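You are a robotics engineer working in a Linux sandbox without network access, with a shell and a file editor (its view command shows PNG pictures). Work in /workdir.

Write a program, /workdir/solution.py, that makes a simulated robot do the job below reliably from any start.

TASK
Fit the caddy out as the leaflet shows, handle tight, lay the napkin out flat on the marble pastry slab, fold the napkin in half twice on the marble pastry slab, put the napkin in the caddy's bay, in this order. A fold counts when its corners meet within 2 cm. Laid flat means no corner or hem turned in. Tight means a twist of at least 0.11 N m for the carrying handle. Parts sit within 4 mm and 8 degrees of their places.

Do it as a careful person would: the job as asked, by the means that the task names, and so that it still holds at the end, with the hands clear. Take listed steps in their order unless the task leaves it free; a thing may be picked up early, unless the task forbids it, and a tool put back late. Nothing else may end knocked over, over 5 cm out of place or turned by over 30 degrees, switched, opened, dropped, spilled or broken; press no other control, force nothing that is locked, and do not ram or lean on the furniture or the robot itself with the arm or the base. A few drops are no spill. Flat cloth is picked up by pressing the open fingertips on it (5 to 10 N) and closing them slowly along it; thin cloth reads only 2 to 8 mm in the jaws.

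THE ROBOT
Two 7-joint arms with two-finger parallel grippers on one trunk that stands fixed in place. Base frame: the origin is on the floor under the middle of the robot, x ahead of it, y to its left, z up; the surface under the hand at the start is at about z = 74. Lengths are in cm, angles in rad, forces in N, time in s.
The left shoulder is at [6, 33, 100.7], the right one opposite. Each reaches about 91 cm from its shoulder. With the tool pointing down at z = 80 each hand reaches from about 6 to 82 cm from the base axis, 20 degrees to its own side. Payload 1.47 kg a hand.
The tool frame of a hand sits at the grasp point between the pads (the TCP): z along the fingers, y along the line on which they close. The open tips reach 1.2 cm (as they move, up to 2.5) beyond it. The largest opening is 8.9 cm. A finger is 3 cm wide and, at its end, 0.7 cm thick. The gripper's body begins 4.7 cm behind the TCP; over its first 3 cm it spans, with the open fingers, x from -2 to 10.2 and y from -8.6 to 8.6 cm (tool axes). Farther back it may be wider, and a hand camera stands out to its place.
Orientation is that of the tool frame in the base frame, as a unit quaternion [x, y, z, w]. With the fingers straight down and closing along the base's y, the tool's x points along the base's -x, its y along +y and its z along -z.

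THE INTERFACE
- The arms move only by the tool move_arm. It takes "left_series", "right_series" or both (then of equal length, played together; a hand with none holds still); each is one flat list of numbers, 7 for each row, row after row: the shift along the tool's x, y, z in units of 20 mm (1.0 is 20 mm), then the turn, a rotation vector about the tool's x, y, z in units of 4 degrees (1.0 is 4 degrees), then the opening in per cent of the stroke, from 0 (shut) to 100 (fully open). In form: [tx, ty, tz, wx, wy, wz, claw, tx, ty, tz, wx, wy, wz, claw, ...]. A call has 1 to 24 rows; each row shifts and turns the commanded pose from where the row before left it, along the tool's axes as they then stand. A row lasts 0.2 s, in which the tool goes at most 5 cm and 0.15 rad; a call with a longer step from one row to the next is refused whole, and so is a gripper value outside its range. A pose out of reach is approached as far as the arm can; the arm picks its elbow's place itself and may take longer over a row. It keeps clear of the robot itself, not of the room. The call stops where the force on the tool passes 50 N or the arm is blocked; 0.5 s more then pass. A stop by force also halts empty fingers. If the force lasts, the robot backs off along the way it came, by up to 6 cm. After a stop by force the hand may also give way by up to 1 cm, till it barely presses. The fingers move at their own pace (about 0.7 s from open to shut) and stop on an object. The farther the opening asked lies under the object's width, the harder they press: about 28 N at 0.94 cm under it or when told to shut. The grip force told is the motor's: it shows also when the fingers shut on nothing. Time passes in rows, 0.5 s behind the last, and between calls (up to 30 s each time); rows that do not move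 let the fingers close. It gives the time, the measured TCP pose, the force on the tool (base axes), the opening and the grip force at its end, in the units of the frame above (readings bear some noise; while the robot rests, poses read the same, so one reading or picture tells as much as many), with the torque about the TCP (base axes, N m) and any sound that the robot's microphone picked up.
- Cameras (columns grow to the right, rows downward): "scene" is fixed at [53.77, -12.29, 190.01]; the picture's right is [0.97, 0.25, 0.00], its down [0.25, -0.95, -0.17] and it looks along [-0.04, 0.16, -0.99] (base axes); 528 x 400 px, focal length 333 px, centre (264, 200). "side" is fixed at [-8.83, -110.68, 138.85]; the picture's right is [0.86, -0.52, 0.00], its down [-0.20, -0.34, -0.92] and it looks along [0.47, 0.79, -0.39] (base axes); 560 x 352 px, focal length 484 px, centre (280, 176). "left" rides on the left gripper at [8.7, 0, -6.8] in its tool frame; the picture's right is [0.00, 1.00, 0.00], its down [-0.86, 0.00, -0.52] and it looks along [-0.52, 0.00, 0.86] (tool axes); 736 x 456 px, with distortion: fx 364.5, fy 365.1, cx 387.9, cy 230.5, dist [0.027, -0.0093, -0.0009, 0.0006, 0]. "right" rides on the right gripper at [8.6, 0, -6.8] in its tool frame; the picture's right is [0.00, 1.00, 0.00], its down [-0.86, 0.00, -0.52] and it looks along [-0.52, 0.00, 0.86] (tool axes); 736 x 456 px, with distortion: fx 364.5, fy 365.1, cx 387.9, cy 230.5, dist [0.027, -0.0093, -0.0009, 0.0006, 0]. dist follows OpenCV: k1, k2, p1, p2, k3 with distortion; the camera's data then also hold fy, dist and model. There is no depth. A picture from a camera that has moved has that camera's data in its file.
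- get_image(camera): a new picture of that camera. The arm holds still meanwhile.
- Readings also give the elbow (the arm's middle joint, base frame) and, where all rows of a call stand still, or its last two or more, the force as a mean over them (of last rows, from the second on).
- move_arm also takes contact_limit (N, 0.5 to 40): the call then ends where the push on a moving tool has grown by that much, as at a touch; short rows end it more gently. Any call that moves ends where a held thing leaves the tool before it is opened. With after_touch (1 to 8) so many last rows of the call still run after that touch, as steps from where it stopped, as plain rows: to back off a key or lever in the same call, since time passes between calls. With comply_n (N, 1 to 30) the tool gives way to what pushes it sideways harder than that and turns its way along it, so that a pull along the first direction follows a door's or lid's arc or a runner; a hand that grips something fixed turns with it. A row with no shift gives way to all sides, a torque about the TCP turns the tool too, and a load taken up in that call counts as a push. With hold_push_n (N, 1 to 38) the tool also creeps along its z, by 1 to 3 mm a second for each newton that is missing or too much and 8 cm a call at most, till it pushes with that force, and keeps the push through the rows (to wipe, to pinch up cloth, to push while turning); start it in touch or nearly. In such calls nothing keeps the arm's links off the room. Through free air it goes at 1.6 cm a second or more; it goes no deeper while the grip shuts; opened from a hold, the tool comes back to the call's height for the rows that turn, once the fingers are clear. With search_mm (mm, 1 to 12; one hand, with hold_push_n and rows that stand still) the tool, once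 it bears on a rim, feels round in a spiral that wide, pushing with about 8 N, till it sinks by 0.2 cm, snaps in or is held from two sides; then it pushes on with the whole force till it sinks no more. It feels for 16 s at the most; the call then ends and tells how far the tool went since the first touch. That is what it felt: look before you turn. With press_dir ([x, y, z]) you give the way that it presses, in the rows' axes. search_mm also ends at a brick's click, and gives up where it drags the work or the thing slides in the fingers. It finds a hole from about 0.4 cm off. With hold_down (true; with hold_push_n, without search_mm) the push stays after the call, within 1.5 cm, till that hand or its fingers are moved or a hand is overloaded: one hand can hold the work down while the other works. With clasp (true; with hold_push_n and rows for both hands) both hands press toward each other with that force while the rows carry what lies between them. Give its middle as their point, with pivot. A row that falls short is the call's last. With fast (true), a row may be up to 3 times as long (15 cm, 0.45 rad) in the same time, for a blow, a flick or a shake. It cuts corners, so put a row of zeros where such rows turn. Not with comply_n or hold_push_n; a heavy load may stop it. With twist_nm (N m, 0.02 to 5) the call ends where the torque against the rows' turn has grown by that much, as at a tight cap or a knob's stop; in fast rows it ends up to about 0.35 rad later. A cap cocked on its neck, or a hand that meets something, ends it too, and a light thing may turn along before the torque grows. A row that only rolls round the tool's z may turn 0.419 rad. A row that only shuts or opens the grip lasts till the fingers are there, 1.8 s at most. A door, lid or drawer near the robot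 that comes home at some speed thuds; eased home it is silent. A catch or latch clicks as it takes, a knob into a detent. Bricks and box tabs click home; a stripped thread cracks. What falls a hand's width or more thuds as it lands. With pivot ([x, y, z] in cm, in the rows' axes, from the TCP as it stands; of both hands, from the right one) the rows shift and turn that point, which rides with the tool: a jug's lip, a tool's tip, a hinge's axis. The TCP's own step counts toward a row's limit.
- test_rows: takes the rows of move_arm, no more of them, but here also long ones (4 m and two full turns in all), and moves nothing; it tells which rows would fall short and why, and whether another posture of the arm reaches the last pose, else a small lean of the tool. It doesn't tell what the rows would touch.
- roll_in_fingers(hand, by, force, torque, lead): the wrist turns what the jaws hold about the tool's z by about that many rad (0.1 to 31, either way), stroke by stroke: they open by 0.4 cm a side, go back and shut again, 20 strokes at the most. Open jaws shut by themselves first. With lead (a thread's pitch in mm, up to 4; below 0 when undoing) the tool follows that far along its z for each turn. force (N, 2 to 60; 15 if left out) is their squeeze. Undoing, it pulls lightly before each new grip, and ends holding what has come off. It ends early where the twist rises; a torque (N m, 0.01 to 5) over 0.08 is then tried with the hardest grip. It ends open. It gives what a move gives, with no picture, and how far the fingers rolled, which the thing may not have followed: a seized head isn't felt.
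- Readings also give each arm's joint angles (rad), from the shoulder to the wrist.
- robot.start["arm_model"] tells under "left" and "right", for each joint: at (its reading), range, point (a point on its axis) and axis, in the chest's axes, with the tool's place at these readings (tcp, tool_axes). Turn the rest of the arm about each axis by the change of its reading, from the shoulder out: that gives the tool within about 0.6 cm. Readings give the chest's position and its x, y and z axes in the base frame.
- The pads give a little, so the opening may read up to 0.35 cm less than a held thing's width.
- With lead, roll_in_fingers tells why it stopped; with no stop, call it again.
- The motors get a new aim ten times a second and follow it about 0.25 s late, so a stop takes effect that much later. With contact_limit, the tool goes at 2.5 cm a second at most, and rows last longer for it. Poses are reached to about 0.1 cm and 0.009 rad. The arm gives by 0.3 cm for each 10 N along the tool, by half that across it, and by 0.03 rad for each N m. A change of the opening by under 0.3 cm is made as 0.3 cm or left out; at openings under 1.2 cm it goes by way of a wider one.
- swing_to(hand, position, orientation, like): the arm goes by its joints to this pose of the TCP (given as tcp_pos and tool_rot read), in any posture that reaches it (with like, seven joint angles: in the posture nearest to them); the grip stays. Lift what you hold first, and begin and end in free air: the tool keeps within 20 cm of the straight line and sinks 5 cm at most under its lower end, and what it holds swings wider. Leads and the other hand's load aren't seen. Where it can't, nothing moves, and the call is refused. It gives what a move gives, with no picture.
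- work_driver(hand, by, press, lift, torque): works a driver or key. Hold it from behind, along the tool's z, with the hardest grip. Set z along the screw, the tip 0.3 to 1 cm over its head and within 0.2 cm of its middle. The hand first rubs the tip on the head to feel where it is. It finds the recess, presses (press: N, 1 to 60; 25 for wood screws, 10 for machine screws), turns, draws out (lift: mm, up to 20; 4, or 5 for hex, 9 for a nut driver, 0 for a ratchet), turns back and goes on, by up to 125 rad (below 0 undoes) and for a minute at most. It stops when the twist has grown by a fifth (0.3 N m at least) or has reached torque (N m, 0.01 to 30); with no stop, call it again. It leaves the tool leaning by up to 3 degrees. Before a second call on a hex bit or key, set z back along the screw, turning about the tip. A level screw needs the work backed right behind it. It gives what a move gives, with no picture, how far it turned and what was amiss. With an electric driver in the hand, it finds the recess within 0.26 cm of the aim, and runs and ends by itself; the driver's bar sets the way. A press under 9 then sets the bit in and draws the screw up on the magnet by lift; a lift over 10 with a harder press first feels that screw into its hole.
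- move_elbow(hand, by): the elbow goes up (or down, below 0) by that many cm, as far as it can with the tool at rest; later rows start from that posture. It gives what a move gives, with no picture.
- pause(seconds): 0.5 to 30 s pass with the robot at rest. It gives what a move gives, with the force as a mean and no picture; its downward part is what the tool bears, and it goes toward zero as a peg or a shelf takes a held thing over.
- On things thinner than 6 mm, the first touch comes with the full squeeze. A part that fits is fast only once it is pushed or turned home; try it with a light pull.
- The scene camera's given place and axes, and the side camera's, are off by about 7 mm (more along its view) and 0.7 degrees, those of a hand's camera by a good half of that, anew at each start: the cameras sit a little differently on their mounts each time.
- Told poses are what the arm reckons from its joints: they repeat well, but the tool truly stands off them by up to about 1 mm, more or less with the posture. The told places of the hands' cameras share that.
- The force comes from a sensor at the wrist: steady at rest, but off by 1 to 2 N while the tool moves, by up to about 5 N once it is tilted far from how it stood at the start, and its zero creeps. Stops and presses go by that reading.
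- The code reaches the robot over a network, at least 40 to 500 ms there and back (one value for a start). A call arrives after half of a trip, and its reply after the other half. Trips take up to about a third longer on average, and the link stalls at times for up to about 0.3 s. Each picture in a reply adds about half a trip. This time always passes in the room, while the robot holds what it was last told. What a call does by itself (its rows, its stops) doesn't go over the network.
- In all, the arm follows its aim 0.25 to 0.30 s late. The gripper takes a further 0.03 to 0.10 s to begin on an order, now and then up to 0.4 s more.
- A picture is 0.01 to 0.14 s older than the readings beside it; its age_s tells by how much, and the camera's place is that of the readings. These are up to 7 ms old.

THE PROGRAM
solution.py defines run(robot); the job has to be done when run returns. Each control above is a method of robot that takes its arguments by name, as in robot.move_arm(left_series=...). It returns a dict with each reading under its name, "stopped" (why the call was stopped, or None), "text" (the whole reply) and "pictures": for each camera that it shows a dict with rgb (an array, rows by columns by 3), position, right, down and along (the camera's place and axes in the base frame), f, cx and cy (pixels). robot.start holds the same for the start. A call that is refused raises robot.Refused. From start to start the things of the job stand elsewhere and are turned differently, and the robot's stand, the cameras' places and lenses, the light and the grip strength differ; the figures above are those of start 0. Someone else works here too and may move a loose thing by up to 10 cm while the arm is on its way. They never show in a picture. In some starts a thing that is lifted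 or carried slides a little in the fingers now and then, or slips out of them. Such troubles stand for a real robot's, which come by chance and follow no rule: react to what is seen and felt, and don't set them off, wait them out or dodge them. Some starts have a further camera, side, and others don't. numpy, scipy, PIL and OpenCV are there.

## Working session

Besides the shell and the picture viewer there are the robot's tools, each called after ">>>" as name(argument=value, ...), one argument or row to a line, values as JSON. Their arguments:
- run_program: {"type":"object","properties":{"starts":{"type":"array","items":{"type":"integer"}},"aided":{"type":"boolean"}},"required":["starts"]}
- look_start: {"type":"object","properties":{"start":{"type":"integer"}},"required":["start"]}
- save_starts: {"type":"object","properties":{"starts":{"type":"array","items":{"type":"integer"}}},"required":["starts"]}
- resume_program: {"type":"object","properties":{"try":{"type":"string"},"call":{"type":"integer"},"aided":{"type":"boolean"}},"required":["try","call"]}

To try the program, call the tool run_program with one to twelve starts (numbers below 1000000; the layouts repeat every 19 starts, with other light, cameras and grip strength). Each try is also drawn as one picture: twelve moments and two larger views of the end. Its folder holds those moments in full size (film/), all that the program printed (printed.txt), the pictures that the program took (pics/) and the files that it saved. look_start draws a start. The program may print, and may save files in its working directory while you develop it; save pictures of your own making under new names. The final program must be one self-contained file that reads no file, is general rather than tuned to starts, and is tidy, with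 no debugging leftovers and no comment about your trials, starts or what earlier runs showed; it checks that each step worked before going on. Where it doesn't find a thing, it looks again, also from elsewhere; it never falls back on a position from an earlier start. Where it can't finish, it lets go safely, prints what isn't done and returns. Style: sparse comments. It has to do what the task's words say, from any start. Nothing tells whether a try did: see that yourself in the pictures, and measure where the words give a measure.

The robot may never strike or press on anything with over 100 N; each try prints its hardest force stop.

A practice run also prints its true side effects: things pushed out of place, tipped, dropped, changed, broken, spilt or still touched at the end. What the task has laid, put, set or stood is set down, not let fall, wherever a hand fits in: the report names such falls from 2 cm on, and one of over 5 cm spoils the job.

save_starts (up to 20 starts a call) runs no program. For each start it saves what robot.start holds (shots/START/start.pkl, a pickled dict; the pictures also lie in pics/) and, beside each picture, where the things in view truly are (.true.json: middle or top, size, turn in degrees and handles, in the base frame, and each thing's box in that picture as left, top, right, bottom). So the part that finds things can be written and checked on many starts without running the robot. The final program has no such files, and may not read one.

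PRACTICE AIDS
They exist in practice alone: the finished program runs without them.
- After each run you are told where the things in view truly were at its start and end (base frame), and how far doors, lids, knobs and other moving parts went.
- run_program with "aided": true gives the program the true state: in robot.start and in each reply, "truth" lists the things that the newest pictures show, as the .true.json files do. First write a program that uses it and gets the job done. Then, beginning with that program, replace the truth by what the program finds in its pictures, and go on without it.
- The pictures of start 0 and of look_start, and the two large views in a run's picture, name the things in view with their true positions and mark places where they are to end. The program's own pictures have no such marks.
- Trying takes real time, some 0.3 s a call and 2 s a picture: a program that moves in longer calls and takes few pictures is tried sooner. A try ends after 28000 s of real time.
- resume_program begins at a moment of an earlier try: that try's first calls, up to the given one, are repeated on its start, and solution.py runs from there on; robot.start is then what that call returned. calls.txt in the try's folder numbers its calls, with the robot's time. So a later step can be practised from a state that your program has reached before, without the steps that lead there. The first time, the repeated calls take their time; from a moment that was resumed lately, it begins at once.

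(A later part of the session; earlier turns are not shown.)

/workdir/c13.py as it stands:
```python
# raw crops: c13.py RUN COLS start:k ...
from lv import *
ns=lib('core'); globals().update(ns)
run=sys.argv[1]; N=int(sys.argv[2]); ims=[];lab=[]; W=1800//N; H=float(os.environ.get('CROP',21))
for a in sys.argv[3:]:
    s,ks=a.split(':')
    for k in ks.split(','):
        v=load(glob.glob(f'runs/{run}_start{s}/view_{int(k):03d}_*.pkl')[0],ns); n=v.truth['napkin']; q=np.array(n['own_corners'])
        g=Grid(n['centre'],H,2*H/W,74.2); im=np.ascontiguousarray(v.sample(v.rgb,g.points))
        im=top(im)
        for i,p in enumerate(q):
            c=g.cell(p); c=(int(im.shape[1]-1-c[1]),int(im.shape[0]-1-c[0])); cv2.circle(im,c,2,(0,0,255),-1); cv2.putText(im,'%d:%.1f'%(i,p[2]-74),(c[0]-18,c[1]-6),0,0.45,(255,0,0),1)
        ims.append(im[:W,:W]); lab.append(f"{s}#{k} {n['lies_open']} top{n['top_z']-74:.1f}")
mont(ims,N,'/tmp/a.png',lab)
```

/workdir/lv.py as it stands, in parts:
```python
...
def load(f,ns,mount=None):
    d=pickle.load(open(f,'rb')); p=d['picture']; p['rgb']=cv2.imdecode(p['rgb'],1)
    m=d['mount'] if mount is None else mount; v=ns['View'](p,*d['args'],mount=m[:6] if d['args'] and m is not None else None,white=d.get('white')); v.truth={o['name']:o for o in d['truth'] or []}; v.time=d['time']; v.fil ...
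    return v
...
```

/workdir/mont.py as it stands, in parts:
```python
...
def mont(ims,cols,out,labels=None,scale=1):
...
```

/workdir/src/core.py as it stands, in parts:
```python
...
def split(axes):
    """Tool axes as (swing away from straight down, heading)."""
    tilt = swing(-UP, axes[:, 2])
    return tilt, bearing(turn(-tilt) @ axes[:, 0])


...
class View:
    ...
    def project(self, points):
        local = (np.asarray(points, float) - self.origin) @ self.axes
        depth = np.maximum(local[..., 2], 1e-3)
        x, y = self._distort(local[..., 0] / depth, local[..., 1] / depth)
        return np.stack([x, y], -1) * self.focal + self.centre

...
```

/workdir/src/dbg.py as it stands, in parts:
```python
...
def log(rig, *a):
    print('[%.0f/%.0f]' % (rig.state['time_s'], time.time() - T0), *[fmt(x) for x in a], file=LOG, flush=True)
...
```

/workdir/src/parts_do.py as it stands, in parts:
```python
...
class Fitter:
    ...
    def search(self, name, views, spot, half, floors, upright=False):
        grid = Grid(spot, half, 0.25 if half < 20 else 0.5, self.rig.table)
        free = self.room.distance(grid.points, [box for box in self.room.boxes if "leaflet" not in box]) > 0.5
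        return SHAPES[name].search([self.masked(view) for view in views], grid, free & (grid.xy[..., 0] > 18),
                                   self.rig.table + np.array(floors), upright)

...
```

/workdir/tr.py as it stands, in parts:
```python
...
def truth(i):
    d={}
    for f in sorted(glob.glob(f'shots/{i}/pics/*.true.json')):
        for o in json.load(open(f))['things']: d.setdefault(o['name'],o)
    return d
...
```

```bash
cd /workdir; cat > sm44.py <<'E'
import sys,glob,re,ast
run=sys.argv[1]
for d in sorted(glob.glob(f'runs/{run}_start*'),key=lambda d:int(d.split('start')[1])):
    cur=''
    for l in open(d+'/log.txt'):
        m=re.match(r'\[(\d+)/(\d+)\] (.*)',l)
        if not m: continue
        t=m.group(3)
        if t.startswith('LOOK'):
            op=re.search(r'open (\S+)',t); cur+=f' #{t.split()[1]}={round(100*float(op[1]))}'
        elif t.startswith('LAY'):
            k=t.split()[1]; W=[]; cur+=' '+k+('+' if 'sense 1' in t else '-')
        elif t.startswith('widths'):
            w=[float(x) for x in t[8:-1].split(',')]
            if min(w)<=0.06: cur+='x%d'%len(W)
            W.append(w)
        elif t.startswith('NO'): cur+=' NOPLAN'
    if cur: print(d.split('start')[1]+':',cur)
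E
python3 sm44.py 044; grep -m6 -A4 "LAY tip" runs/044_start57/log.txt | cut -c1-220; grep -m4 -A4 "LAY tip" runs/060_start37/log.txt | cut -c1-220
```

```text
57:  #10=31 tip+ #11=29 tip+ #12=31 part+ #13=58 part+ #14=72 hem+x0 #15=72 hem+ #16=97 hem-x0 #17=98 fold-x0 #18=92 hem+x0 #19=97 hem+x0 #20=96 hem- #21=90 hem- #22=96 fold-x0 #23=93 hem+ #24=97 hem+ #25=96 fold-x1
58:  #10=26 tip+ #11=57 part- #12=57 part- #13=57 part+ #14=57 tip+ #15=68 part-x0 #16=67 part- #17=60 hem- #18=84 hem+x0 #19=93 hem+x0 #20=93 hem-x1 #21=91 hem+ #22=98 hem+ #23=98 hem+x2 #24=97 hem+ #25=98 hem+x0
59:  #10=26 tip- #11=30 part+ #12=42 part-x0 #13=43 tip+ #14=32 part- #15=67 part+x0 #16=66 part-x0 #17=68 part+ #18=87 hem+ #19=98 hem+x0 #20=98 hem+ #21=97 hem- #22=98 hem+x0 #23=98 hem+ #24=98 hem- #25=89 hem+
60:  #10=26 tip+ #11=56 tip- #12=59 part+ #13=80 hem+x2 #14=100 hem+x0 #16=98 hem+x0 #17=97 hem+ #18=98 fold- #19=43 tip+ #20=50 tip+ #21=48 tip-x0 #22=49 tip+ #23=36 tip+ #24=33 tip+ #25=24 tip- #26=38 tip-
61:  #10=27 tip- #11=40 part-x0 #12=41 part+ #13=84 hem+x0 #14=85 hem+ #15=98 fold-x0 #16=96 hem- #17=87 hem+x0 #18=88 hem- #19=100 fold- #20=51 fold- #21=26 stow+ #22=26 stow+ #23=20 tip-x0 #24=21 tip+ #25=42 tip-
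64:  #10=28 tip- #11=37 part- #12=55 part- #13=98 hem+x0 #14=98 hem+ #15=97 hem+ #17=97 hem+ #19=99 hem+ #20=98 hem+ #22=99 hem+x2 #23=38 tip- #24=46 tip+ #25=27 tip- #26=35 tip-x0 #27=35 tip- #28=35 tip-
66:  #10=27 tip+ #11=56 part+ #12=67 hem+x0 #13=68 hem+ #15=98 hem+ #17=98 hem+ #19=97 hem+ #21=99 hem+ #23=99 hem+ #24=98 hem- #25=90 hem+ #26=88 hem-x0 #27=88 hem+ #28=88 hem+ #29=88 hem+x1 #30=79 tip-
67:  #10=27 tip+ #11=57 tip- #12=55 part- #13=80 hem+x0 #14=79 hem-x0 #15=81 hem- #16=96 hem+ #17=94 hem-x1 #18=92 hem+ #19=98 hem- #20=99 fold-x0 #21=97 fold- #22=50 fold- #23=26 stow+x0 #24=26 stow+x0 #25=26 stow+x0
68:  #10=26 tip- #11=34 hem+ #13=52 part-x0 #14=51 part-x2 #15=43 hem+x0 #16=41 tip- #17=42 tip- #18=49 part- #19=86 hem+ #20=86 hem+ #21=86 hem+x0 #22=86 part-x0 #23=83 part+ #25=96 hem+ #26=98 hem+ #27=98 hem+
69:  #10=26 tip+ #11=52 part-x0 #12=54 part-x0 #13=55 part+x0 #14=55 tip- #15=55 tip+ #16=58 tip+ #17=65 part- #18=78 hem+x0 #19=76 hem- #20=98 hem-x1 #22=98 hem+ #23=98 hem+ #24=100 hem- #25=100 hem+x0 #26=98 hem-x0
71:  #10=28 tip+ #12=40 tip-x0 #13=41 tip- #14=33 tip- #15=44 tip- #17=45 tip+ #18=43 part- #19=72 part- #20=70 hem+x0 #21=71 hem- #22=88 hem-x0 #23=89 hem-x0 #24=90 hem+x0 #25=88 hem-x0 #26=88 hem- #27=98 hem+x0
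72:  #10=27 tip+x1 #11=28 tip+ #12=32 tip- #13=39 tip- #14=37 tip- #15=31 tip- #16=50 hem- #17=88 hem+ #19=97 fold-x1 #20=94 hem+ #21=95 hem+ #22=95 hem- #23=97 fold- #24=97 fold- #26=97 hem+ #27=98 fold-
[52/103] LAY tip [63.52, -14.33] 89 0.0 sense 1 ['right'] to [-19.11, 28.13] 105 lean [0.0] [0.0] best [-2, 'tip'] cpu 5.42 tests [1]
[74/170] widths [0.72]
[75/180] widths [0.28]
[84/227] widths [0.28]
[94/255] LOOK 11 open 0.29 top 78.5 gaps [8.5, 11.6, 15.9, 16.3, 27.4, 31.7] z [74.1, 74.1, 75.1, 76.0] area 0.29 size [10.4, 32.76] side 3.25 flaws [2.99, 3.35] cut 0 hems []
--
[94/259] LAY tip [36.12, -18.77] -122 0.0 sense 1 ['right'] to [17.54, -16.53] -45 lean [0.0] [0.0] best [1, 'tip'] cpu 2.25 tests [1]
[107/291] widths [0.2]
[109/300] widths [0.2]
[120/352] widths [0.2]
[129/370] LOOK 12 open 0.31 top 79.3 gaps [3.4, 5.0, 17.6, 18.8, 21.0, 22.2] z [74.1, 74.1, 74.1, 74.3] area 0.31 size [11.64, 29.54] side 7.65 flaws [2.31, 2.7] cut 0 hems [[8, 1.0], [18, 1.0]]
[308/585] LAY tip [67.28, -13.85] 100 0.0 sense -1 ['right'] to [16.83, -16.82] -45 lean [0.01] [0.0] best [1, 'tip'] tag [4.0, 4.0, False, 0.01] cpu 4.09 tests [1, 1, 1, 1, 1]
[322/619] widths [0.29]
[323/631] widths [0.23]
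[332/673] widths [0.23]
[339/694] LOOK 33 open 0.44 top 77.1 gaps [13.8, 15.6, 16.8, 17.9, 26.9, 31.2] z [0.1, 0.0, 1.4, 0.1] area 0.44 size [17.94, 28.87] edges [21.91, 26.4, 15.27, 31.77] dents [6.0, 2.7, 5.1, 0.9, 12.9, 15.9, 1.6, 5.1, 2.7, 
--
[339/701] LAY tip [72.7, -21.45] 49 0.0 sense 1 ['right'] to [25.72, -9.75] -30 lean [0.01] [0.16] best [1, 'tip'] tag [4.0, 4.0, False, 0.01] cpu 4.23 tests [1, 1, 1]
[359/759] widths [0.23]
[362/773] widths [0.23]
[372/835] widths [0.23]
[381/859] LOOK 34 open 0.48 top 79.5 gaps [21.0, 22.3, 22.4, 23.5, 28.2, 42.0] z [0.7, 0.1, 0.1, 0.1] area 0.48 size [16.78, 34.93] edges [15.1, 30.97, 21.32, 36.57] dents [2.9, 1.4, 0.5, 1.2, 16.2, 13.4, 5.1, 4.2, 2.1, 
--
[381/864] LAY tip [48.11, -11.31] 152 0.0 sense -1 ['right'] to [16.83, -16.82] -45 lean [0.0] [0.0] best [1, 'tip'] tag [4.0, 4.0, False, 0.01] cpu 1.86 tests [1, 1, 1]
[397/917] widths [0.23]
[398/925] widths [0.23]
[407/972] widths [0.23]
[416/996] LOOK 35 open 0.42 top 79.2 gaps [9.5, 12.0, 18.3, 29.2, 30.9, 33.9] z [0.1, 2.4, 3.5, 0.1] area 0.43 size [17.92, 28.69] edges [11.9, 27.92, 22.43, 30.32] dents [4.0, 3.3, 4.4, 1.2, 18.3, 13.4, 0.5, 4.4, 3.3, 3
--
[416/1003] LAY tip [60.61, -12.43] 79 0.0 sense 1 ['right'] to [28.17, -4.84] -15 lean [0.01] [0.23] best [3, 'tip'] tag [4.8, 4.0, False, 0.01] cpu 3.31 tests [1, 1, 1, 1]
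[430/1049] widths [0.0]
[438/1072] LOOK 36 open 0.42 top 79.1 gaps [9.5, 12.0, 18.2, 29.2, 30.4, 33.7] z [0.1, 2.4, 3.5, 0.1] area 0.43 size [18.17, 28.26] edges [12.23, 27.45, 22.88, 29.64] dents [4.2, 3.9, 5.0, 0.9, 17.9, 13.0, 0.8, 5.0, 3.9,
[438/1072] STAGE 0 2 []
[438/1077] LAY tip [48.45, -23.78] 170 0.0 sense 1 ['right'] to [-20.75, -19.72] -120 lean [0.0] [0.0] best [5, 'tip'] tag [5.6, 4.0, False, 0.01] cpu 2.81 tests [1]
```

```bash
cd /workdir; python3 c13.py 060 6 37:32,33,34,35,36,37,38,39,40,41,42,43 69:32,33,34,35,36,37,38,39,40,41,42,43 && echo ok
```

```text
ok
```

View /tmp/a.png

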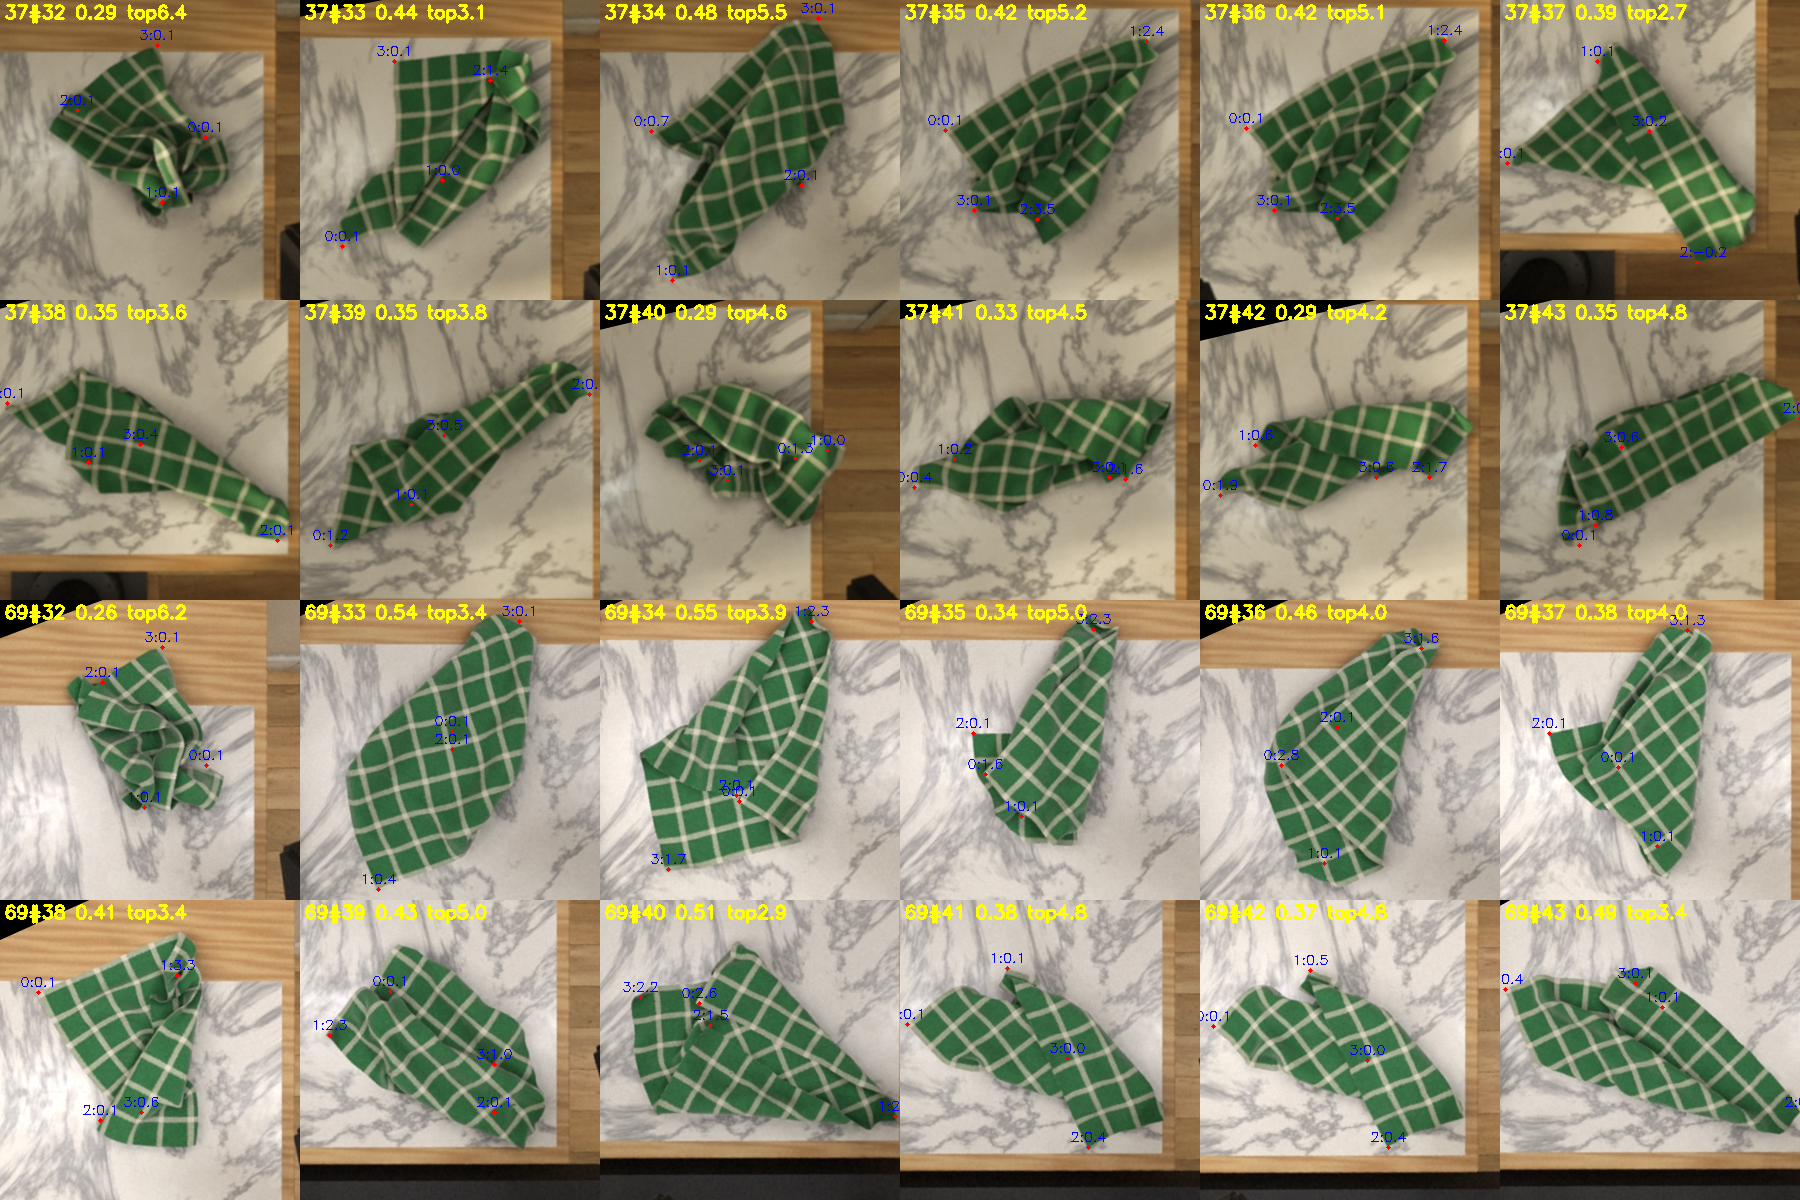

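```bash
cd /workdir; for s in 37 69 67 62; do echo == $s; python3 - <<E
import re
L=[l for l in open('runs/060_start$s/log.txt') if 'LOOK' in l or 'LAY' in l]
out=[]
for l in L[:44]:
    if 'LOOK' in l: out.append('#'+l.split()[2]+' '+re.search(r'open (\S+)',l)[1]+' '+re.search(r'hems (.*)',l)[1])
    else: out[-1]+=' -> '+l.split()[2]+' best'+re.search(r'best (\[.*?\])',l)[1]+' t'+re.search(r'tests (.*)',l)[1][:40]
print('\n'.join(o for o in out if '[]' not in o.split('->')[0]))
E
done
```

```text
== 37
#33 0.44 [[3, 1.0], [8, 1.0], [15, 1.0], [19, 1.0]] -> tip best[1, 'tip'] t[1, 1, 1]
#34 0.48 [[14, 0.0], [25, 0.0]] -> tip best[1, 'tip'] t[1, 1, 1]
#35 0.42 [[21, 1.0], [8, 1.0]] -> tip best[3, 'tip'] t[1, 1, 1, 1]
#36 0.42 [[20, 1.0], [8, 1.0], [28, 1.0], [24, 1.0]] -> tip best[5, 'tip'] t[1]
#37 0.39 [[13, 1.0], [8, 1.0], [18, 0.0]] -> tip best[5, 'tip'] t[1]
#38 0.35 [[11, 0.0]] -> tip best[3, 'tip'] t[1, 1]
#40 0.29 [[8, 1.0], [15, 1.0]] -> tip best[9, 'tip'] t[1, 1]
#42 0.29 [[4, 1.0], [10, 1.0]] -> tip best[4, 'tip'] t[1, 1, 1, 1, 1]
#43 0.35 [[37, 1.0], [5, 1.0]] -> tip best[4, 'tip'] t[1, 1, 1, 1, 1, 1]
#45 0.36 [[12, 1.0], [17, 1.0]] -> tip best[0, 'tip'] t[1, 1, 1, 1, 1, 1]
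#46 0.43 [[15, 0.0]] -> tip best[3, 'tip'] t[1, 1, 1, 1]
#47 0.36 [[10, 1.0], [4, 1.0], [12, 1.0], [5, 1.0]] -> tip best[7, 'tip'] t[1, 1, 1, 1]
#52 0.3 [[17, 0.0]] -> part best[11, 'part'] t[1]
#53 0.48 [[8, 0.5], [20, 0.5]] -> tip best[5, 'tip'] t[1, 1]
== 69
#33 0.54 [[16, 1.0], [14, 1.0]] -> tip best[4, 'tip'] t[1, 1, 1]
#34 0.55 [[17, 1.0], [19, 1.0]] -> tip best[4, 'tip'] t[1]
#35 0.34 [[6, 1.0], [8, 1.0]] -> tip best[3, 'tip'] t[1, 1, 1]
#36 0.46 [[16, 0.0]] -> tip best[0, 'tip'] t[1, 1]
#37 0.38 [[10, 0.0]] -> tip best[3, 'tip'] t[1]
#38 0.41 [[13, 0.0], [18, 0.5], [22, 0.5]] -> tip best[6, 'tip'] t[1]
#39 0.43 [[13, 1.0], [17, 1.5], [21, 0.5], [8, 0.5]] -> tip best[5, 'tip'] t[1, 1, 1]
#40 0.51 [[15, 0.5], [12, 0.5]] -> tip best[5, 'tip'] t[1, 1]
#41 0.38 [[8, 1.0], [12, 1.0], [10, 0.5], [10, 0.5]] -> tip best[9, 'tip'] t[1, 1, 1]
#42 0.37 [[9, 1.0], [12, 1.0], [8, 1.0], [10, 1.0]] -> tip best[6, 'tip'] t[1]
#43 0.49 [[29, 0.0], [12, 1.0], [7, 1.0]] -> tip best[5, 'tip'] t[1, 1, 1]
#44 0.32 [[26, 0.0]] -> tip best[2, 'tip'] t[1, 1]
#47 0.52 [[26, 0.0]] -> tip best[2, 'tip'] t[1]
#48 0.33 [[9, 1.0], [7, 1.0]] -> tip best[10, 'tip'] t[1]
#49 0.36 [[12, 1.0], [7, 1.0]] -> tip best[5, 'tip'] t[1, 1]
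#50 0.29 [[8, 1.0], [6, 1.0]] -> tip best[4, 'tip'] t[1, 1]
#52 0.29 [[14, 0.0]] -> tip best[9, 'tip'] t[1]
#53 0.29 [[5, 1.0], [5, 1.0]] -> tip best[2, 'tip'] t[1]
== 67
#33 0.47 [[25, 0.0]] -> tip best[-1, 'tip'] t[1, 1]
#34 0.56 [[16, 1.0], [18, 1.5], [3, 0.5], [21, 0.0]] -> tip best[3, 'tip'] t[1, 1]
#35 0.54 [[16, 0.0], [18, 0.0]] -> tip best[0, 'tip'] t[1, 1, 1]
#36 0.39 [[10, 1.0], [9, 1.0], [20, 0.0]] -> tip best[1, 'tip'] t[1]
#39 0.44 [[13, 0.5], [21, 0.5], [27, 0.5]] -> tip best[4, 'tip'] t[1, 1, 1]
#40 0.44 [[13, 1.0], [20, 1.0]] -> tip best[6, 'tip'] t[1]
#41 0.33 [[15, 0.0]] -> tip best[4, 'tip'] t[1]
#43 0.47 [[5, 1.0], [11, 1.0], [21, 0.0]] -> tip best[4, 'tip'] t[1, 1]
#44 0.55 [[16, 0.0]] -> tip best[4, 'tip'] t[1]
#48 0.33 [[5, 1.0], [3, 1.0]] -> tip best[4, 'tip'] t[1, 1]
#53 0.33 [[21, 1.0], [7, 1.0]] -> tip best[5, 'tip'] t[1, 1, 1]
== 62
#32 0.3 [[12, 1.0], [17, 1.0]] -> tip best[0, 'tip'] t[1]
#33 0.32 [[13, 0.0]] -> tip best[-1, 'tip'] t[1, 1, 1, 1, 1, 1]
#36 0.44 [[12, 1.0], [23, 1.0]] -> tip best[3, 'tip'] t[1, 1]
#38 0.35 [[14, 1.0], [8, 1.0]] -> tip best[3, 'tip'] t[1, 1]
#39 0.35 [[13, 1.0], [7, 1.0]] -> tip best[2, 'tip'] t[1, 1]
#41 0.38 [[16, 0.5], [4, 0.5]] -> tip best[0, 'tip'] t[1]
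#42 0.39 [[18, 0.5], [4, 0.5]] -> tip best[8, 'tip'] t[1, 1, 1, 1]
#43 0.33 [[13, 1.0], [4, 1.0], [28, 0.0], [21, 0.0]] -> tip best[-1, 'tip'] t[1, 1, 1]
#45 0.43 [[6, 0.5], [5, 0.5], [16, 0.0], [12, 0.5], [20, 0.5]] -> tip best[5, 'tip'] t[1, 1, 1, 1, 1]
#46 0.33 [[9, 1.0], [22, 1.0]] -> tip best[7, 'tip'] t[1, 1]
#47 0.55 [[18, 0.5], [19, 0.5]] -> tip best[3, 'tip'] t[1, 1]
#48 0.61 [[14, 0.0], [17, 0.0]] -> part best[8, 'part'] t[1, 1, 1]
#49 0.51 [[22, 0.0], [18, 0.0]] -> tip best[2, 'tip'] t[1, 1, 1, 1, 1]
#50 0.49 [[14, 0.5], [4, 0.5], [27, 0.0]] -> tip best[1, 'tip'] t[1]
#51 0.44 [[17, 0.0]] -> tip best[3, 'tip'] t[1, 1, 1, 1]
```

```bash
cd /workdir; cat src/room.py; cat t8.py
```

```text
# ---------------------------------------------------------------- room for the hands

# The hand behind its fingers as spheres (x, y, z, radius) in the tool's axes.
BODY = np.array([(0, 0, -6.7, 2.0), (0, 3.3, -6.7, 2.0), (0, -3.3, -6.7, 2.0), (0, 6.5, -6.8, 2.2),
                 (0, -6.5, -6.8, 2.2), (4.2, 0, -7.0, 2.3), (8.0, 1.6, -7.1, 2.5), (8.0, -1.6, -7.1, 2.5),
                 (6, 0, -12, 3.0), (0, 0, -12, 4.4), (0, 0, -18, 5.2), (0, 0, -25, 5.5)])
FOREARM, UPPER_ARM, LINKS = 35.1, 29.8, np.linspace(0, 1, 5)
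ARM_RADII = np.concatenate([BODY[:, 3], np.full(len(LINKS), 6.0)])
WRIST_RANGE = 2.85
AMPLE = 3.0


def finger_shape(width):
    y, tip = width / 2, tip_length(width)
    one = np.array([(x, y + 0.38, tip - 0.4, 0.42) for x in (-1.1, 0, 1.1)]
                   + [(x, y + 0.6, tip - 1.7, 0.62) for x in (-0.9, 0.9)]
                   + [(x, y + 1.1, tip - 3.4, 1.1) for x in (-0.5, 0.5)] + [(0, y + 2.0, -3.4, 1.9)])
    return np.concatenate([one, one * (1, -1, 1, 1)])


SOLID_HAND = np.concatenate([finger_shape(width) for width in (STROKE, 6, 3, 0)])


class Room:
    """Boxes with rounded sides that the hands keep clear of, and ways between them."""

    def __init__(self, rig):
        self.rig, self.boxes = rig, {}
        self.brink = Rect((0, -999), -np.pi / 2)

    def add(self, name, rect, top, radius=0.0):
        self.boxes[name] = rect, top, radius

    def distance(self, points, skip=()):
        nearest = np.full(points.shape[:-1], 99.0)
        for name, (rect, top, radius) in self.boxes.items():
            if name not in skip:
                beside = np.linalg.norm(np.maximum(abs(rect.local(points)) - rect.size / 2, 0), axis=-1)
                nearest = np.minimum(nearest, np.hypot(np.maximum(beside - radius, 0), np.maximum(points[..., 2] - top, 0)))
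        return nearest

    def arm(self, hand, positions, axes):
        body = positions[:, None] + BODY[:, :3] @ axes.transpose(0, 2, 1)
        back = self.rig.shoulder[hand] - body[:, -1]
        wrist = body[:, -1] + 7.6 * unit(back - axes[..., 2] * (back * axes[..., 2]).sum(1, keepdims=True))
        span = np.linalg.norm(self.rig.shoulder[hand] - wrist, axis=1, keepdims=True)
        way, along = (self.rig.shoulder[hand] - wrist) / span, (span ** 2 + FOREARM ** 2 - UPPER_ARM ** 2) / (2 * span)
        forearm = along * way + np.sqrt(np.maximum(FOREARM ** 2 - along ** 2, 0)) * unit(UP - way * way[:, 2:])
        return np.concatenate([body, wrist[:, None] + LINKS[:, None] * forearm[:, None]], 1)

    def margins(self, hand, positions, axes, front, skip=(), floor=None):
        """The least room left in each pose by the arm and by the spheres at its front."""
        arm, ahead = self.arm(hand, positions, axes), positions[:, None] + front[:, :3] @ axes.transpose(0, 2, 1)
        beside, above = self.brink.local(arm)[..., 0], arm[..., 2] - max(self.rig.table, floor or 0)
        room = [4 * self.rig.slack(hand, positions, axes),
                (self.distance(np.concatenate([arm, ahead], 1), skip) - np.append(ARM_RADII, front[:, 3])).min(1),
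                (np.hypot(np.maximum(beside, 0), np.maximum(above, 0)) - ARM_RADII).min(1)]
        if floor:
            room.append((ahead[..., 2] - front[:, 3]).min(1) - floor + 0.4)
        return np.min(room, axis=0)

    def travel(self, hand, goal, front, floor, skip=(), grip=None, wanted=2.0):
        """Takes a hand to a pose by the lowest way that leaves the wanted room."""
        rig = self.rig
        start, ways = rig.pose(hand), []
        other = self.arm(OTHER[hand], *(part[None] for part in rig.pose(OTHER[hand])))[0]
        lowest = min((p + front[:, :3] @ axes.T)[:, 2].min() - p[2] for p, axes in (start, goal)) - front[:, 3].min()
        pose_at = rig.leg(hand, start, goal, rig.wrist(hand), 1)[1]
        aside = at(across(unit((goal[0] - start[0])[:2])), 0)
        options = lattice((0, 1.5, 3, 5, 8, 12, 17, 26), (0, -6, 6, -12, 12), (0.5, 1, 0))
        for lift, detour, turned in sorted(options, key=lambda option: abs(option) @ (1, 0.15, 0)):
            first, last = (rig.in_reach(hand, at(p, max(p[2], floor + 0.7 - lowest + lift)), axes) for p, axes in (start, goal))
            middle = rig.in_reach(hand, (first[0] + last[0]) / 2 + detour * aside, pose_at(turned)[1])
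            way = [first, (*middle, grip), last, goal]
            trace = rig.trace([{hand: stop} for stop in way], 1.5)[hand]
            positions, axes = (np.array(column) for column in list(zip(*trace))[:2])
            level = np.linalg.norm(positions[:, None, :2] - [start[0][:2], goal[0][:2]], axis=-1).min(1) > 1.0
            level |= np.array([min(norm(r - start[1]), norm(r - goal[1])) > 0.2 for r in axes])
            apart = np.linalg.norm(self.arm(hand, positions, axes)[:, :, None] - other, axis=-1) - ARM_RADII[:, None] - ARM_RADII
            margin = np.minimum(self.margins(hand, positions, axes, front, skip), apart.min((1, 2)))[level].min(initial=AMPLE)
            ways.append((margin - 0.002 * len(ways), way))
            if margin > wanted:
                break
        rig.go(hand, *max(ways, key=lambda way: way[0])[1])

    def reach(self, hand, goal, grip=None):
        self.travel(hand, goal, SOLID_HAND, self.rig.table + 9, grip=grip)

    def park(self, hand):
        """Takes a hand out of the way, after the other one if that blocks it."""
        rig, other = self.rig, OTHER[hand]
        if norm(rig.pose(hand)[0] - rig.parked(hand)[0]) < 1:
            return
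        for mover in (hand, other, hand):
            with suppress(Halted):
                self.reach(mover, rig.parked(mover), 100)
                if mover == hand:
                    return
        self.unwind(hand)

    def unwind(self, hand):
        """Parks a hand by the arm's joints, in the posture that the arm began with."""
        rig, (position, axes) = self.rig, self.rig.parked(hand)
        with suppress(Halted):
            rig.go(hand, rig.above(hand, 34))
        rig.call("swing_to", hand=hand, position=position.tolist(), like=rig.home[hand],
                 orientation=Rotation.from_matrix(axes).as_quat().tolist())

    def view(self, hand, spot, height, offset):
        try:
            self.reach(hand, self.rig.over(hand, spot, height, offset), 100)
        except Halted:
            self.park(hand)
            self.reach(hand, self.rig.over(hand, spot, height, offset), 100)
        return self.rig.look(hand)

    def postures(self, grips, leans, front, stiffness):
        """For hands given as (fingertips, heading, wrist) the best of their (lean, toward): score and axes."""
        options = []
        for hand, (tips, heading, wrist) in grips.items():
            choices = np.array(leans(hand, tips, heading))
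            axes = tool(heading, choices[:, 0], choices[:, 1])
            positions = tips - TIP * axes[..., 2]
            margin = np.minimum(self.margins(hand, positions, axes, front), min(AMPLE, 10 * (WRIST_RANGE - abs(wrist))))
            options.append((margin, choices[:, 0] ** 2 - choices[:, 0].min() ** 2, axes, self.arm(hand, positions, axes)))
        score, cost = options[0][:2]
        if len(options) == 2:
            (margin0, cost0, _, arm0), (margin1, cost1, _, arm1) = options
            apart = np.linalg.norm(arm0[:, None, :, None] - arm1[None, :, None], axis=-1)
            apart = (apart - ARM_RADII[:, None] - ARM_RADII).min((2, 3))
            score, cost = np.minimum(np.minimum.outer(margin0, margin1), apart - 1.0), np.add.outer(cost0, cost1)
        score = np.minimum(score, score / (1 + stiffness * cost))
        best = np.unravel_index(np.argmax(score - 2 * cost), score.shape)
        return float(score[best]), {hand: option[2][i] for hand, option, i in zip(grips, options, best)}


def calibrate(rig, hand, spot):
    """Finds how a camera sits on its mount, with bare marble behind the fingers."""
    for heading in rig.outward(hand, spot) + np.array([0.0, 0.5]):
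        views = []
        for height in (21, 14):
            position = at(spot + 0.25 * height * ray(heading), rig.table + height)
            rig.go(hand, (*rig.in_reach(hand, position, tool(heading, 0.4)), 100))
            views.append(rig.look(hand))
        rig.mount[hand] = fit_mount(views)
        if rig.mount[hand] is not None:
            return


def survey(rig, room):
    """Finds the slab, the leaflet and the table's height, and calibrates the cameras on the way."""
    for shift in ((0, 0), (10, 0), (0, 12), (0, -12)):
        spots = {hand: rig.shoulder[hand][:2] * (1, 0.75) + (43, 0) + shift for hand in HANDS}
        rig.move([{hand: rig.above(hand, 34, 100) for hand in HANDS},
                  {hand: rig.over(hand, spots[hand], 52, (-10, 0)) for hand in HANDS}])
        views = [rig.look(camera) for camera in ("left", "right", "scene")]
        slab, bare = find_slab(views, rig.table)
        if slab:
            break
    else:
        raise Failed("the marble slab was not found")
    rig.move([{hand: rig.over(hand, spots[hand] * (1, 0.6) + (27, 10), 44, (-36, spots[hand][1] / 2)) for hand in HANDS}])
    views += [rig.look(hand) for hand in HANDS]
    rig.move([{hand: rig.parked(hand) for hand in HANDS}])
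    for hand in HANDS:
        calibrate(rig, hand, bare)
        if hand == "right":
            rig.go(hand, (at(bare, rig.table + 5), tool(rig.outward(hand, bare))))
            if rig.go(hand, (at(bare, rig.table - 1), None), step=0.4, contact_limit=2):
                rig.call("pause", seconds=0.5)
                rig.table = rig.pose(hand)[0][2] - tip_length(rig.width(hand)) + 0.03 * rig.force(hand)[2]
        rig.go(hand, rig.above(hand, 16), rig.parked(hand))
    for view in views:
        view.correct(np.zeros(6) if rig.mount.get(view.hand) is None else rig.mount[view.hand])
    slab = refine_slab([view for view in views if view.hand], slab, rig.table)
    for view in views:
        white = marble_white(view, slab, rig.table)
        view.white = rig.white.setdefault(view.hand or "scene", np.array([215.0, 205, 190]) if white is None else white)
    room.brink = Rect(slab.world((0, -SLAB[1] / 2 - RIM)), slab.angle - np.pi / 2)
    leaflet = find_leaflet(views, slab, rig.table)
    log(rig, 'survey', slab.centre, slab.angle, rig.table, 'leaf', leaflet and (leaflet.centre, np.degrees(leaflet.angle)), find_leaflet.info, rig.mount, rig.white)
    if leaflet is None:
        raise Failed("the leaflet was not found")
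    for level in range(1, 5):
        room.add(f"leaflet {level}", Rect(leaflet.centre, leaflet.angle, (LEAFLET[0] * (1.25 - level / 4), LEAFLET[1])),
                 rig.table + LEAFLET_HEIGHT * level / 4, 0.3)
    return slab, views
from t6 import *
import lv,glob
ns['LOG']=sys.stdout
def go(k,spines,gap=2.2,run='058*'):
    nap=world(0); ns['LOG']=sys.stdout; v=lv.load(glob.glob(f'runs/{run}/view_{k:03d}_*')[0],ns); c=v.truth['napkin']['centre']
    cloth=Cloth([v],c,nap.floor(np.array(c))+0.4,nap.slab); nap.spines=[np.array(s,float) for s in spines]; nap.gap=lambda *a:(print(a[1:]),gap)[1]
    print('--',k,nap.advance(cloth),nap.spines); return nap,cloth
go(1,[]); nap,c=go(4,[(1,0)]); nap.advance(c); go(4,[(1,0)],1.0); go(6,[(1,0)]); go(13,[(1,0),(0,-1)]); go(13,[(1,0),(0,-1)],1.0); go(14,[(1,0),(0,-1)]); nap,c=go(22,[(0,1),(-1,0)]); nap.tuck_in(c); nap.advance(c);  go(22,[(0,1),(-1,0)],1.0)
```

```bash
cd /workdir; grep -hE "GAP|RELEASED|LAY fold" runs/060_start44/log.txt runs/060_start66/log.txt | cut -c1-260; cat vc.py vm.py mont.py
```

```text
[689/1665] RELEASED 51 [31.0, 31.9, 32.4, 32.4, 44.1, 46.2] [0.1, 0.1, 1.3, 0.1]
[752/1835] LAY fold [54.23, -20.78] 1 28.96 sense -1 ['left', 'right'] to [-16.02, -0.15] 180 lean [0.12, 0.03] [0.0, 0.0] best [3, 'fold'] tag [3.4, 4.0, True, 0.02] cpu 0.05 tests [1]
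[778/1923] RELEASED 55 [4.7, 5.9, 31.4, 31.7, 31.8, 32.1] [0.1, 0.1, 1.7, 0.7]
[823/2023] GAP 58 1 1.51 place [23.33, -3.25] out [-0.75, 0.66] spines [[1.0, -0.0]] q [[-0.1, 0.2, 0.1], [0.3, -0.7, 1.2]]
[828/2031] GAP 59 1 2.19 place [24.44, -36.15] out [-0.68, -0.73] spines [[1.0, -0.0]] q [[-1.2, -0.2, 0.1], [0.3, -1.9, 0.1]]
[866/2142] GAP 62 1 1.72 place [20.96, -0.52] out [-0.72, 0.69] spines [[1.0, -0.0]] q [[0.0, -0.0, 0.9], [-1.3, 0.8, 0.1]]
[871/2149] GAP 63 1 3.47 place [21.8, -34.97] out [-0.66, -0.75] spines [[1.0, -0.0]] q [[0.2, -2.1, 0.1], [-2.6, -0.0, 0.1]]
[1079/3149] RELEASED 68 [31.6, 32.2, 32.4, 33.3, 45.4, 46.2] [0.4, 0.1, 1.6, 0.1]
[1136/3262] LAY fold [60.18, -21.91] 2 28.89 sense -1 ['left', 'right'] to [-10.12, -3.41] -179 lean [0.12, 0.01] [0.0, 0.0] best [3, 'fold'] tag [3.7, 3.4, True, 0.0] cpu 0.05 tests [1]
[1180/3367] LAY fold [60.3, -21.87] 1 29.14 sense -1 ['left', 'right'] to [-9.76, -3.39] -178 lean [0.12, 0.01] [0.0, 0.0] best [3, 'fold'] tag [3.7, 3.4, True, 0.0] cpu 0.04 tests [1]
[1284/3642] LAY fold [59.7, -21.8] 2 29.17 sense -1 ['left', 'right'] to [-9.94, -3.35] -179 lean [0.12, 0.01] [0.0, 0.0] best [3, 'fold'] tag [3.7, 3.4, True, 0.0] cpu 0.05 tests [1]
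[1419/4053] LAY fold [60.08, -21.96] 1 29.1 sense -1 ['left', 'right'] to [-10.3, -3.3] -178 lean [0.12, 0.03] [0.0, 0.0] best [3, 'fold'] tag [3.4, 4.0, True, 0.02] cpu 0.08 tests [1]
[1450/4154] RELEASED 77 [6.1, 7.8, 31.0, 32.6, 33.0, 33.2] [0.2, 0.1, 0.9, 1.1]
[1490/4256] GAP 79 1 2.05 place [29.96, -39.23] out [-0.73, -0.69] spines [[1.0, 0.03]] q [[-0.1, 0.2, 0.1], [-0.5, -0.7, 1.9]]
[1495/4264] GAP 80 1 1.95 place [30.72, -7.06] out [-0.72, 0.7] spines [[1.0, 0.03]] q [[-0.4, -0.3, 1.5], [0.9, 0.1, 0.1]]
[1528/4366] GAP 82 1 2.2 place [29.33, -38.7] out [-0.7, -0.71] spines [[1.0, 0.03]] q [[-0.5, 0.1, 0.1], [0.8, -1.0, 1.5]]
[1534/4375] GAP 83 1 1.75 place [29.31, -5.58] out [-0.72, 0.7] spines [[1.0, 0.03]] q [[-0.3, -0.3, 1.6], [0.6, -0.2, 0.1]]
[1569/4535] RELEASED 84 [22.8, 24.6, 32.1, 32.6, 39.6, 40.6] [0.1, 0.1, 1.2, 1.5]
[445/956] RELEASED 35 [29.7, 31.7, 31.7, 33.4, 43.3, 46.1] [0.8, 0.0, 0.1, 0.2]
[630/1476] RELEASED 40 [27.6, 28.2, 30.4, 32.3, 40.3, 43.3] [0.1, 2.7, 0.1, 1.6]
[671/1550] LAY fold [51.71, -27.49] -1 28.92 sense -1 ['left', 'right'] to [-18.32, -2.82] 177 lean [0.24, 0.01] [0.0, 0.0] best [3, 'fold'] tag [3.7, 3.4, True, 0.0] cpu 0.07 tests [1]
[711/1643] LAY fold [51.6, -26.96] -3 29.41 sense -1 ['left', 'right'] to [-18.01, -2.56] 178 lean [0.24, 0.01] [0.0, 0.0] best [3, 'fold'] tag [3.7, 3.4, True, 0.0] cpu 0.08 tests [1]
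[737/1722] RELEASED 44 [3.8, 4.5, 32.3, 32.3, 32.7, 33.2] [1.5, 0.3, 1.1, 0.3]
[786/1869] GAP 48 1 3.57 place [20.97, -13.2] out [-0.78, 0.63] spines [[1.0, -0.04]] q [[1.3, 1.5, 0.1], [1.6, -2.0, 0.1]]
[792/1878] GAP 49 1 2.63 place [21.67, -44.0] out [-0.71, -0.71] spines [[1.0, -0.04]] q [[0.7, -0.4, 1.0], [-1.7, 0.2, 0.1]]
[835/1988] GAP 53 1 3.45 place [20.28, -11.7] out [-0.74, 0.67] spines [[1.0, -0.04]] q [[-0.3, 1.2, 0.1], [0.2, -2.2, 0.1]]
[841/1997] GAP 54 1 2.63 place [21.44, -44.56] out [-0.69, -0.72] spines [[1.0, -0.04]] q [[1.0, -0.2, 1.0], [-1.4, 0.5, 0.1]]
[881/2153] RELEASED 55 [3.2, 22.3, 28.9, 31.0, 32.4, 32.4] [1.5, 1.7, 1.4, 0.9]
"""python vc.py RUN cols scale x0 x1 y0 y1 [ids] : cropped montage"""
import sys; from lv import *
ns=lib('core'); d=glob.glob('runs/%s*'%sys.argv[1])[0]; ims=[];L=[]
x0,x1,y0,y1=map(int,sys.argv[4:8])
for f in sorted(glob.glob(d+'/view*')):
    n=int(f.split('view_')[1][:3])
    if len(sys.argv)>8 and str(n) not in sys.argv[8:]: continue
    v=load(f,ns); ims.append(v.rgb[y0:y1,x0:x1,::-1].copy()); L.append(f.split('view_')[1][:-4])
mont(ims,int(sys.argv[2]),'/tmp/a.png',L,float(sys.argv[3]))
"""python vm.py RUN cols scale [ids] : montage of a run's pictures"""
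import sys; from lv import *
ns=lib('core'); d=glob.glob('runs/%s*'%sys.argv[1])[0]; ims=[];L=[]
for f in sorted(glob.glob(d+'/view*')):
    n=int(f.split('view_')[1][:3])
    if len(sys.argv)>4 and str(n) not in sys.argv[4:]: continue
    v=load(f,ns); ims.append(v.rgb[:,:,::-1].copy()); L.append(f.split('view_')[1][:-4])
mont(ims,int(sys.argv[2]),'/tmp/a.png',L,float(sys.argv[3]))
import sys,cv2,numpy as np
def mont(ims,cols,out,labels=None,scale=1):
    h=max(i.shape[0] for i in ims); w=max(i.shape[1] for i in ims)
    rows=(len(ims)+cols-1)//cols
    M=np.zeros((rows*h,cols*w,3),np.uint8)
    for k,i in enumerate(ims):
        if i.ndim==2: i=cv2.cvtColor(i,cv2.COLOR_GRAY2BGR)
        r,c=divmod(k,cols); M[r*h:r*h+i.shape[0],c*w:c*w+i.shape[1]]=i
        if labels: cv2.putText(M,str(labels[k]),(c*w+4,r*h+18),0,0.6,(0,255,255),2)
    if scale!=1: M=cv2.resize(M,None,fx=scale,fy=scale,interpolation=cv2.INTER_AREA if scale<1 else cv2.INTER_CUBIC)
    cv2.imwrite(out,M)
if __name__=='__main__':
    out=sys.argv[1]; cols=int(sys.argv[2]); sc=float(sys.argv[3]); fs=sys.argv[4:]
    mont([cv2.imread(f) for f in fs],cols,out,[f.split('/')[-1][:-4] if len(fs)>1 else '' for f in fs],sc)
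```

```bash
cd /workdir; cat > cv.py <<'E'
"""python cv.py RUN cols scale start:k,k : raw pictures with true corners"""
import sys; from lv import *
ns=lib('core'); ims=[];L=[]
for a in sys.argv[4:]:
    s,ks=a.split(':')
    for k in ks.split(','):
        v=load(glob.glob(f'runs/{sys.argv[1]}*_start{s}/view_{int(k):03d}_*.pkl')[0],ns); im=v.rgb[:,:,::-1].copy()
        if 'napkin' in v.truth:
            for q in v.truth['napkin']['own_corners']:
                p=v.project(np.array(q)); 
                if abs(p).max()<2000: cv2.circle(im,tuple(int(t) for t in p),3,(0,0,255),1)
        ims.append(im[:400,100:700]); L.append(f'{s}#{k}')
mont(ims,int(sys.argv[2]),'/tmp/a.png',L,float(sys.argv[3]))
E
python3 cv.py 060 3 1 44:55,58,59,77,79,80 66:44,48,49
```

```text
(no output)
```

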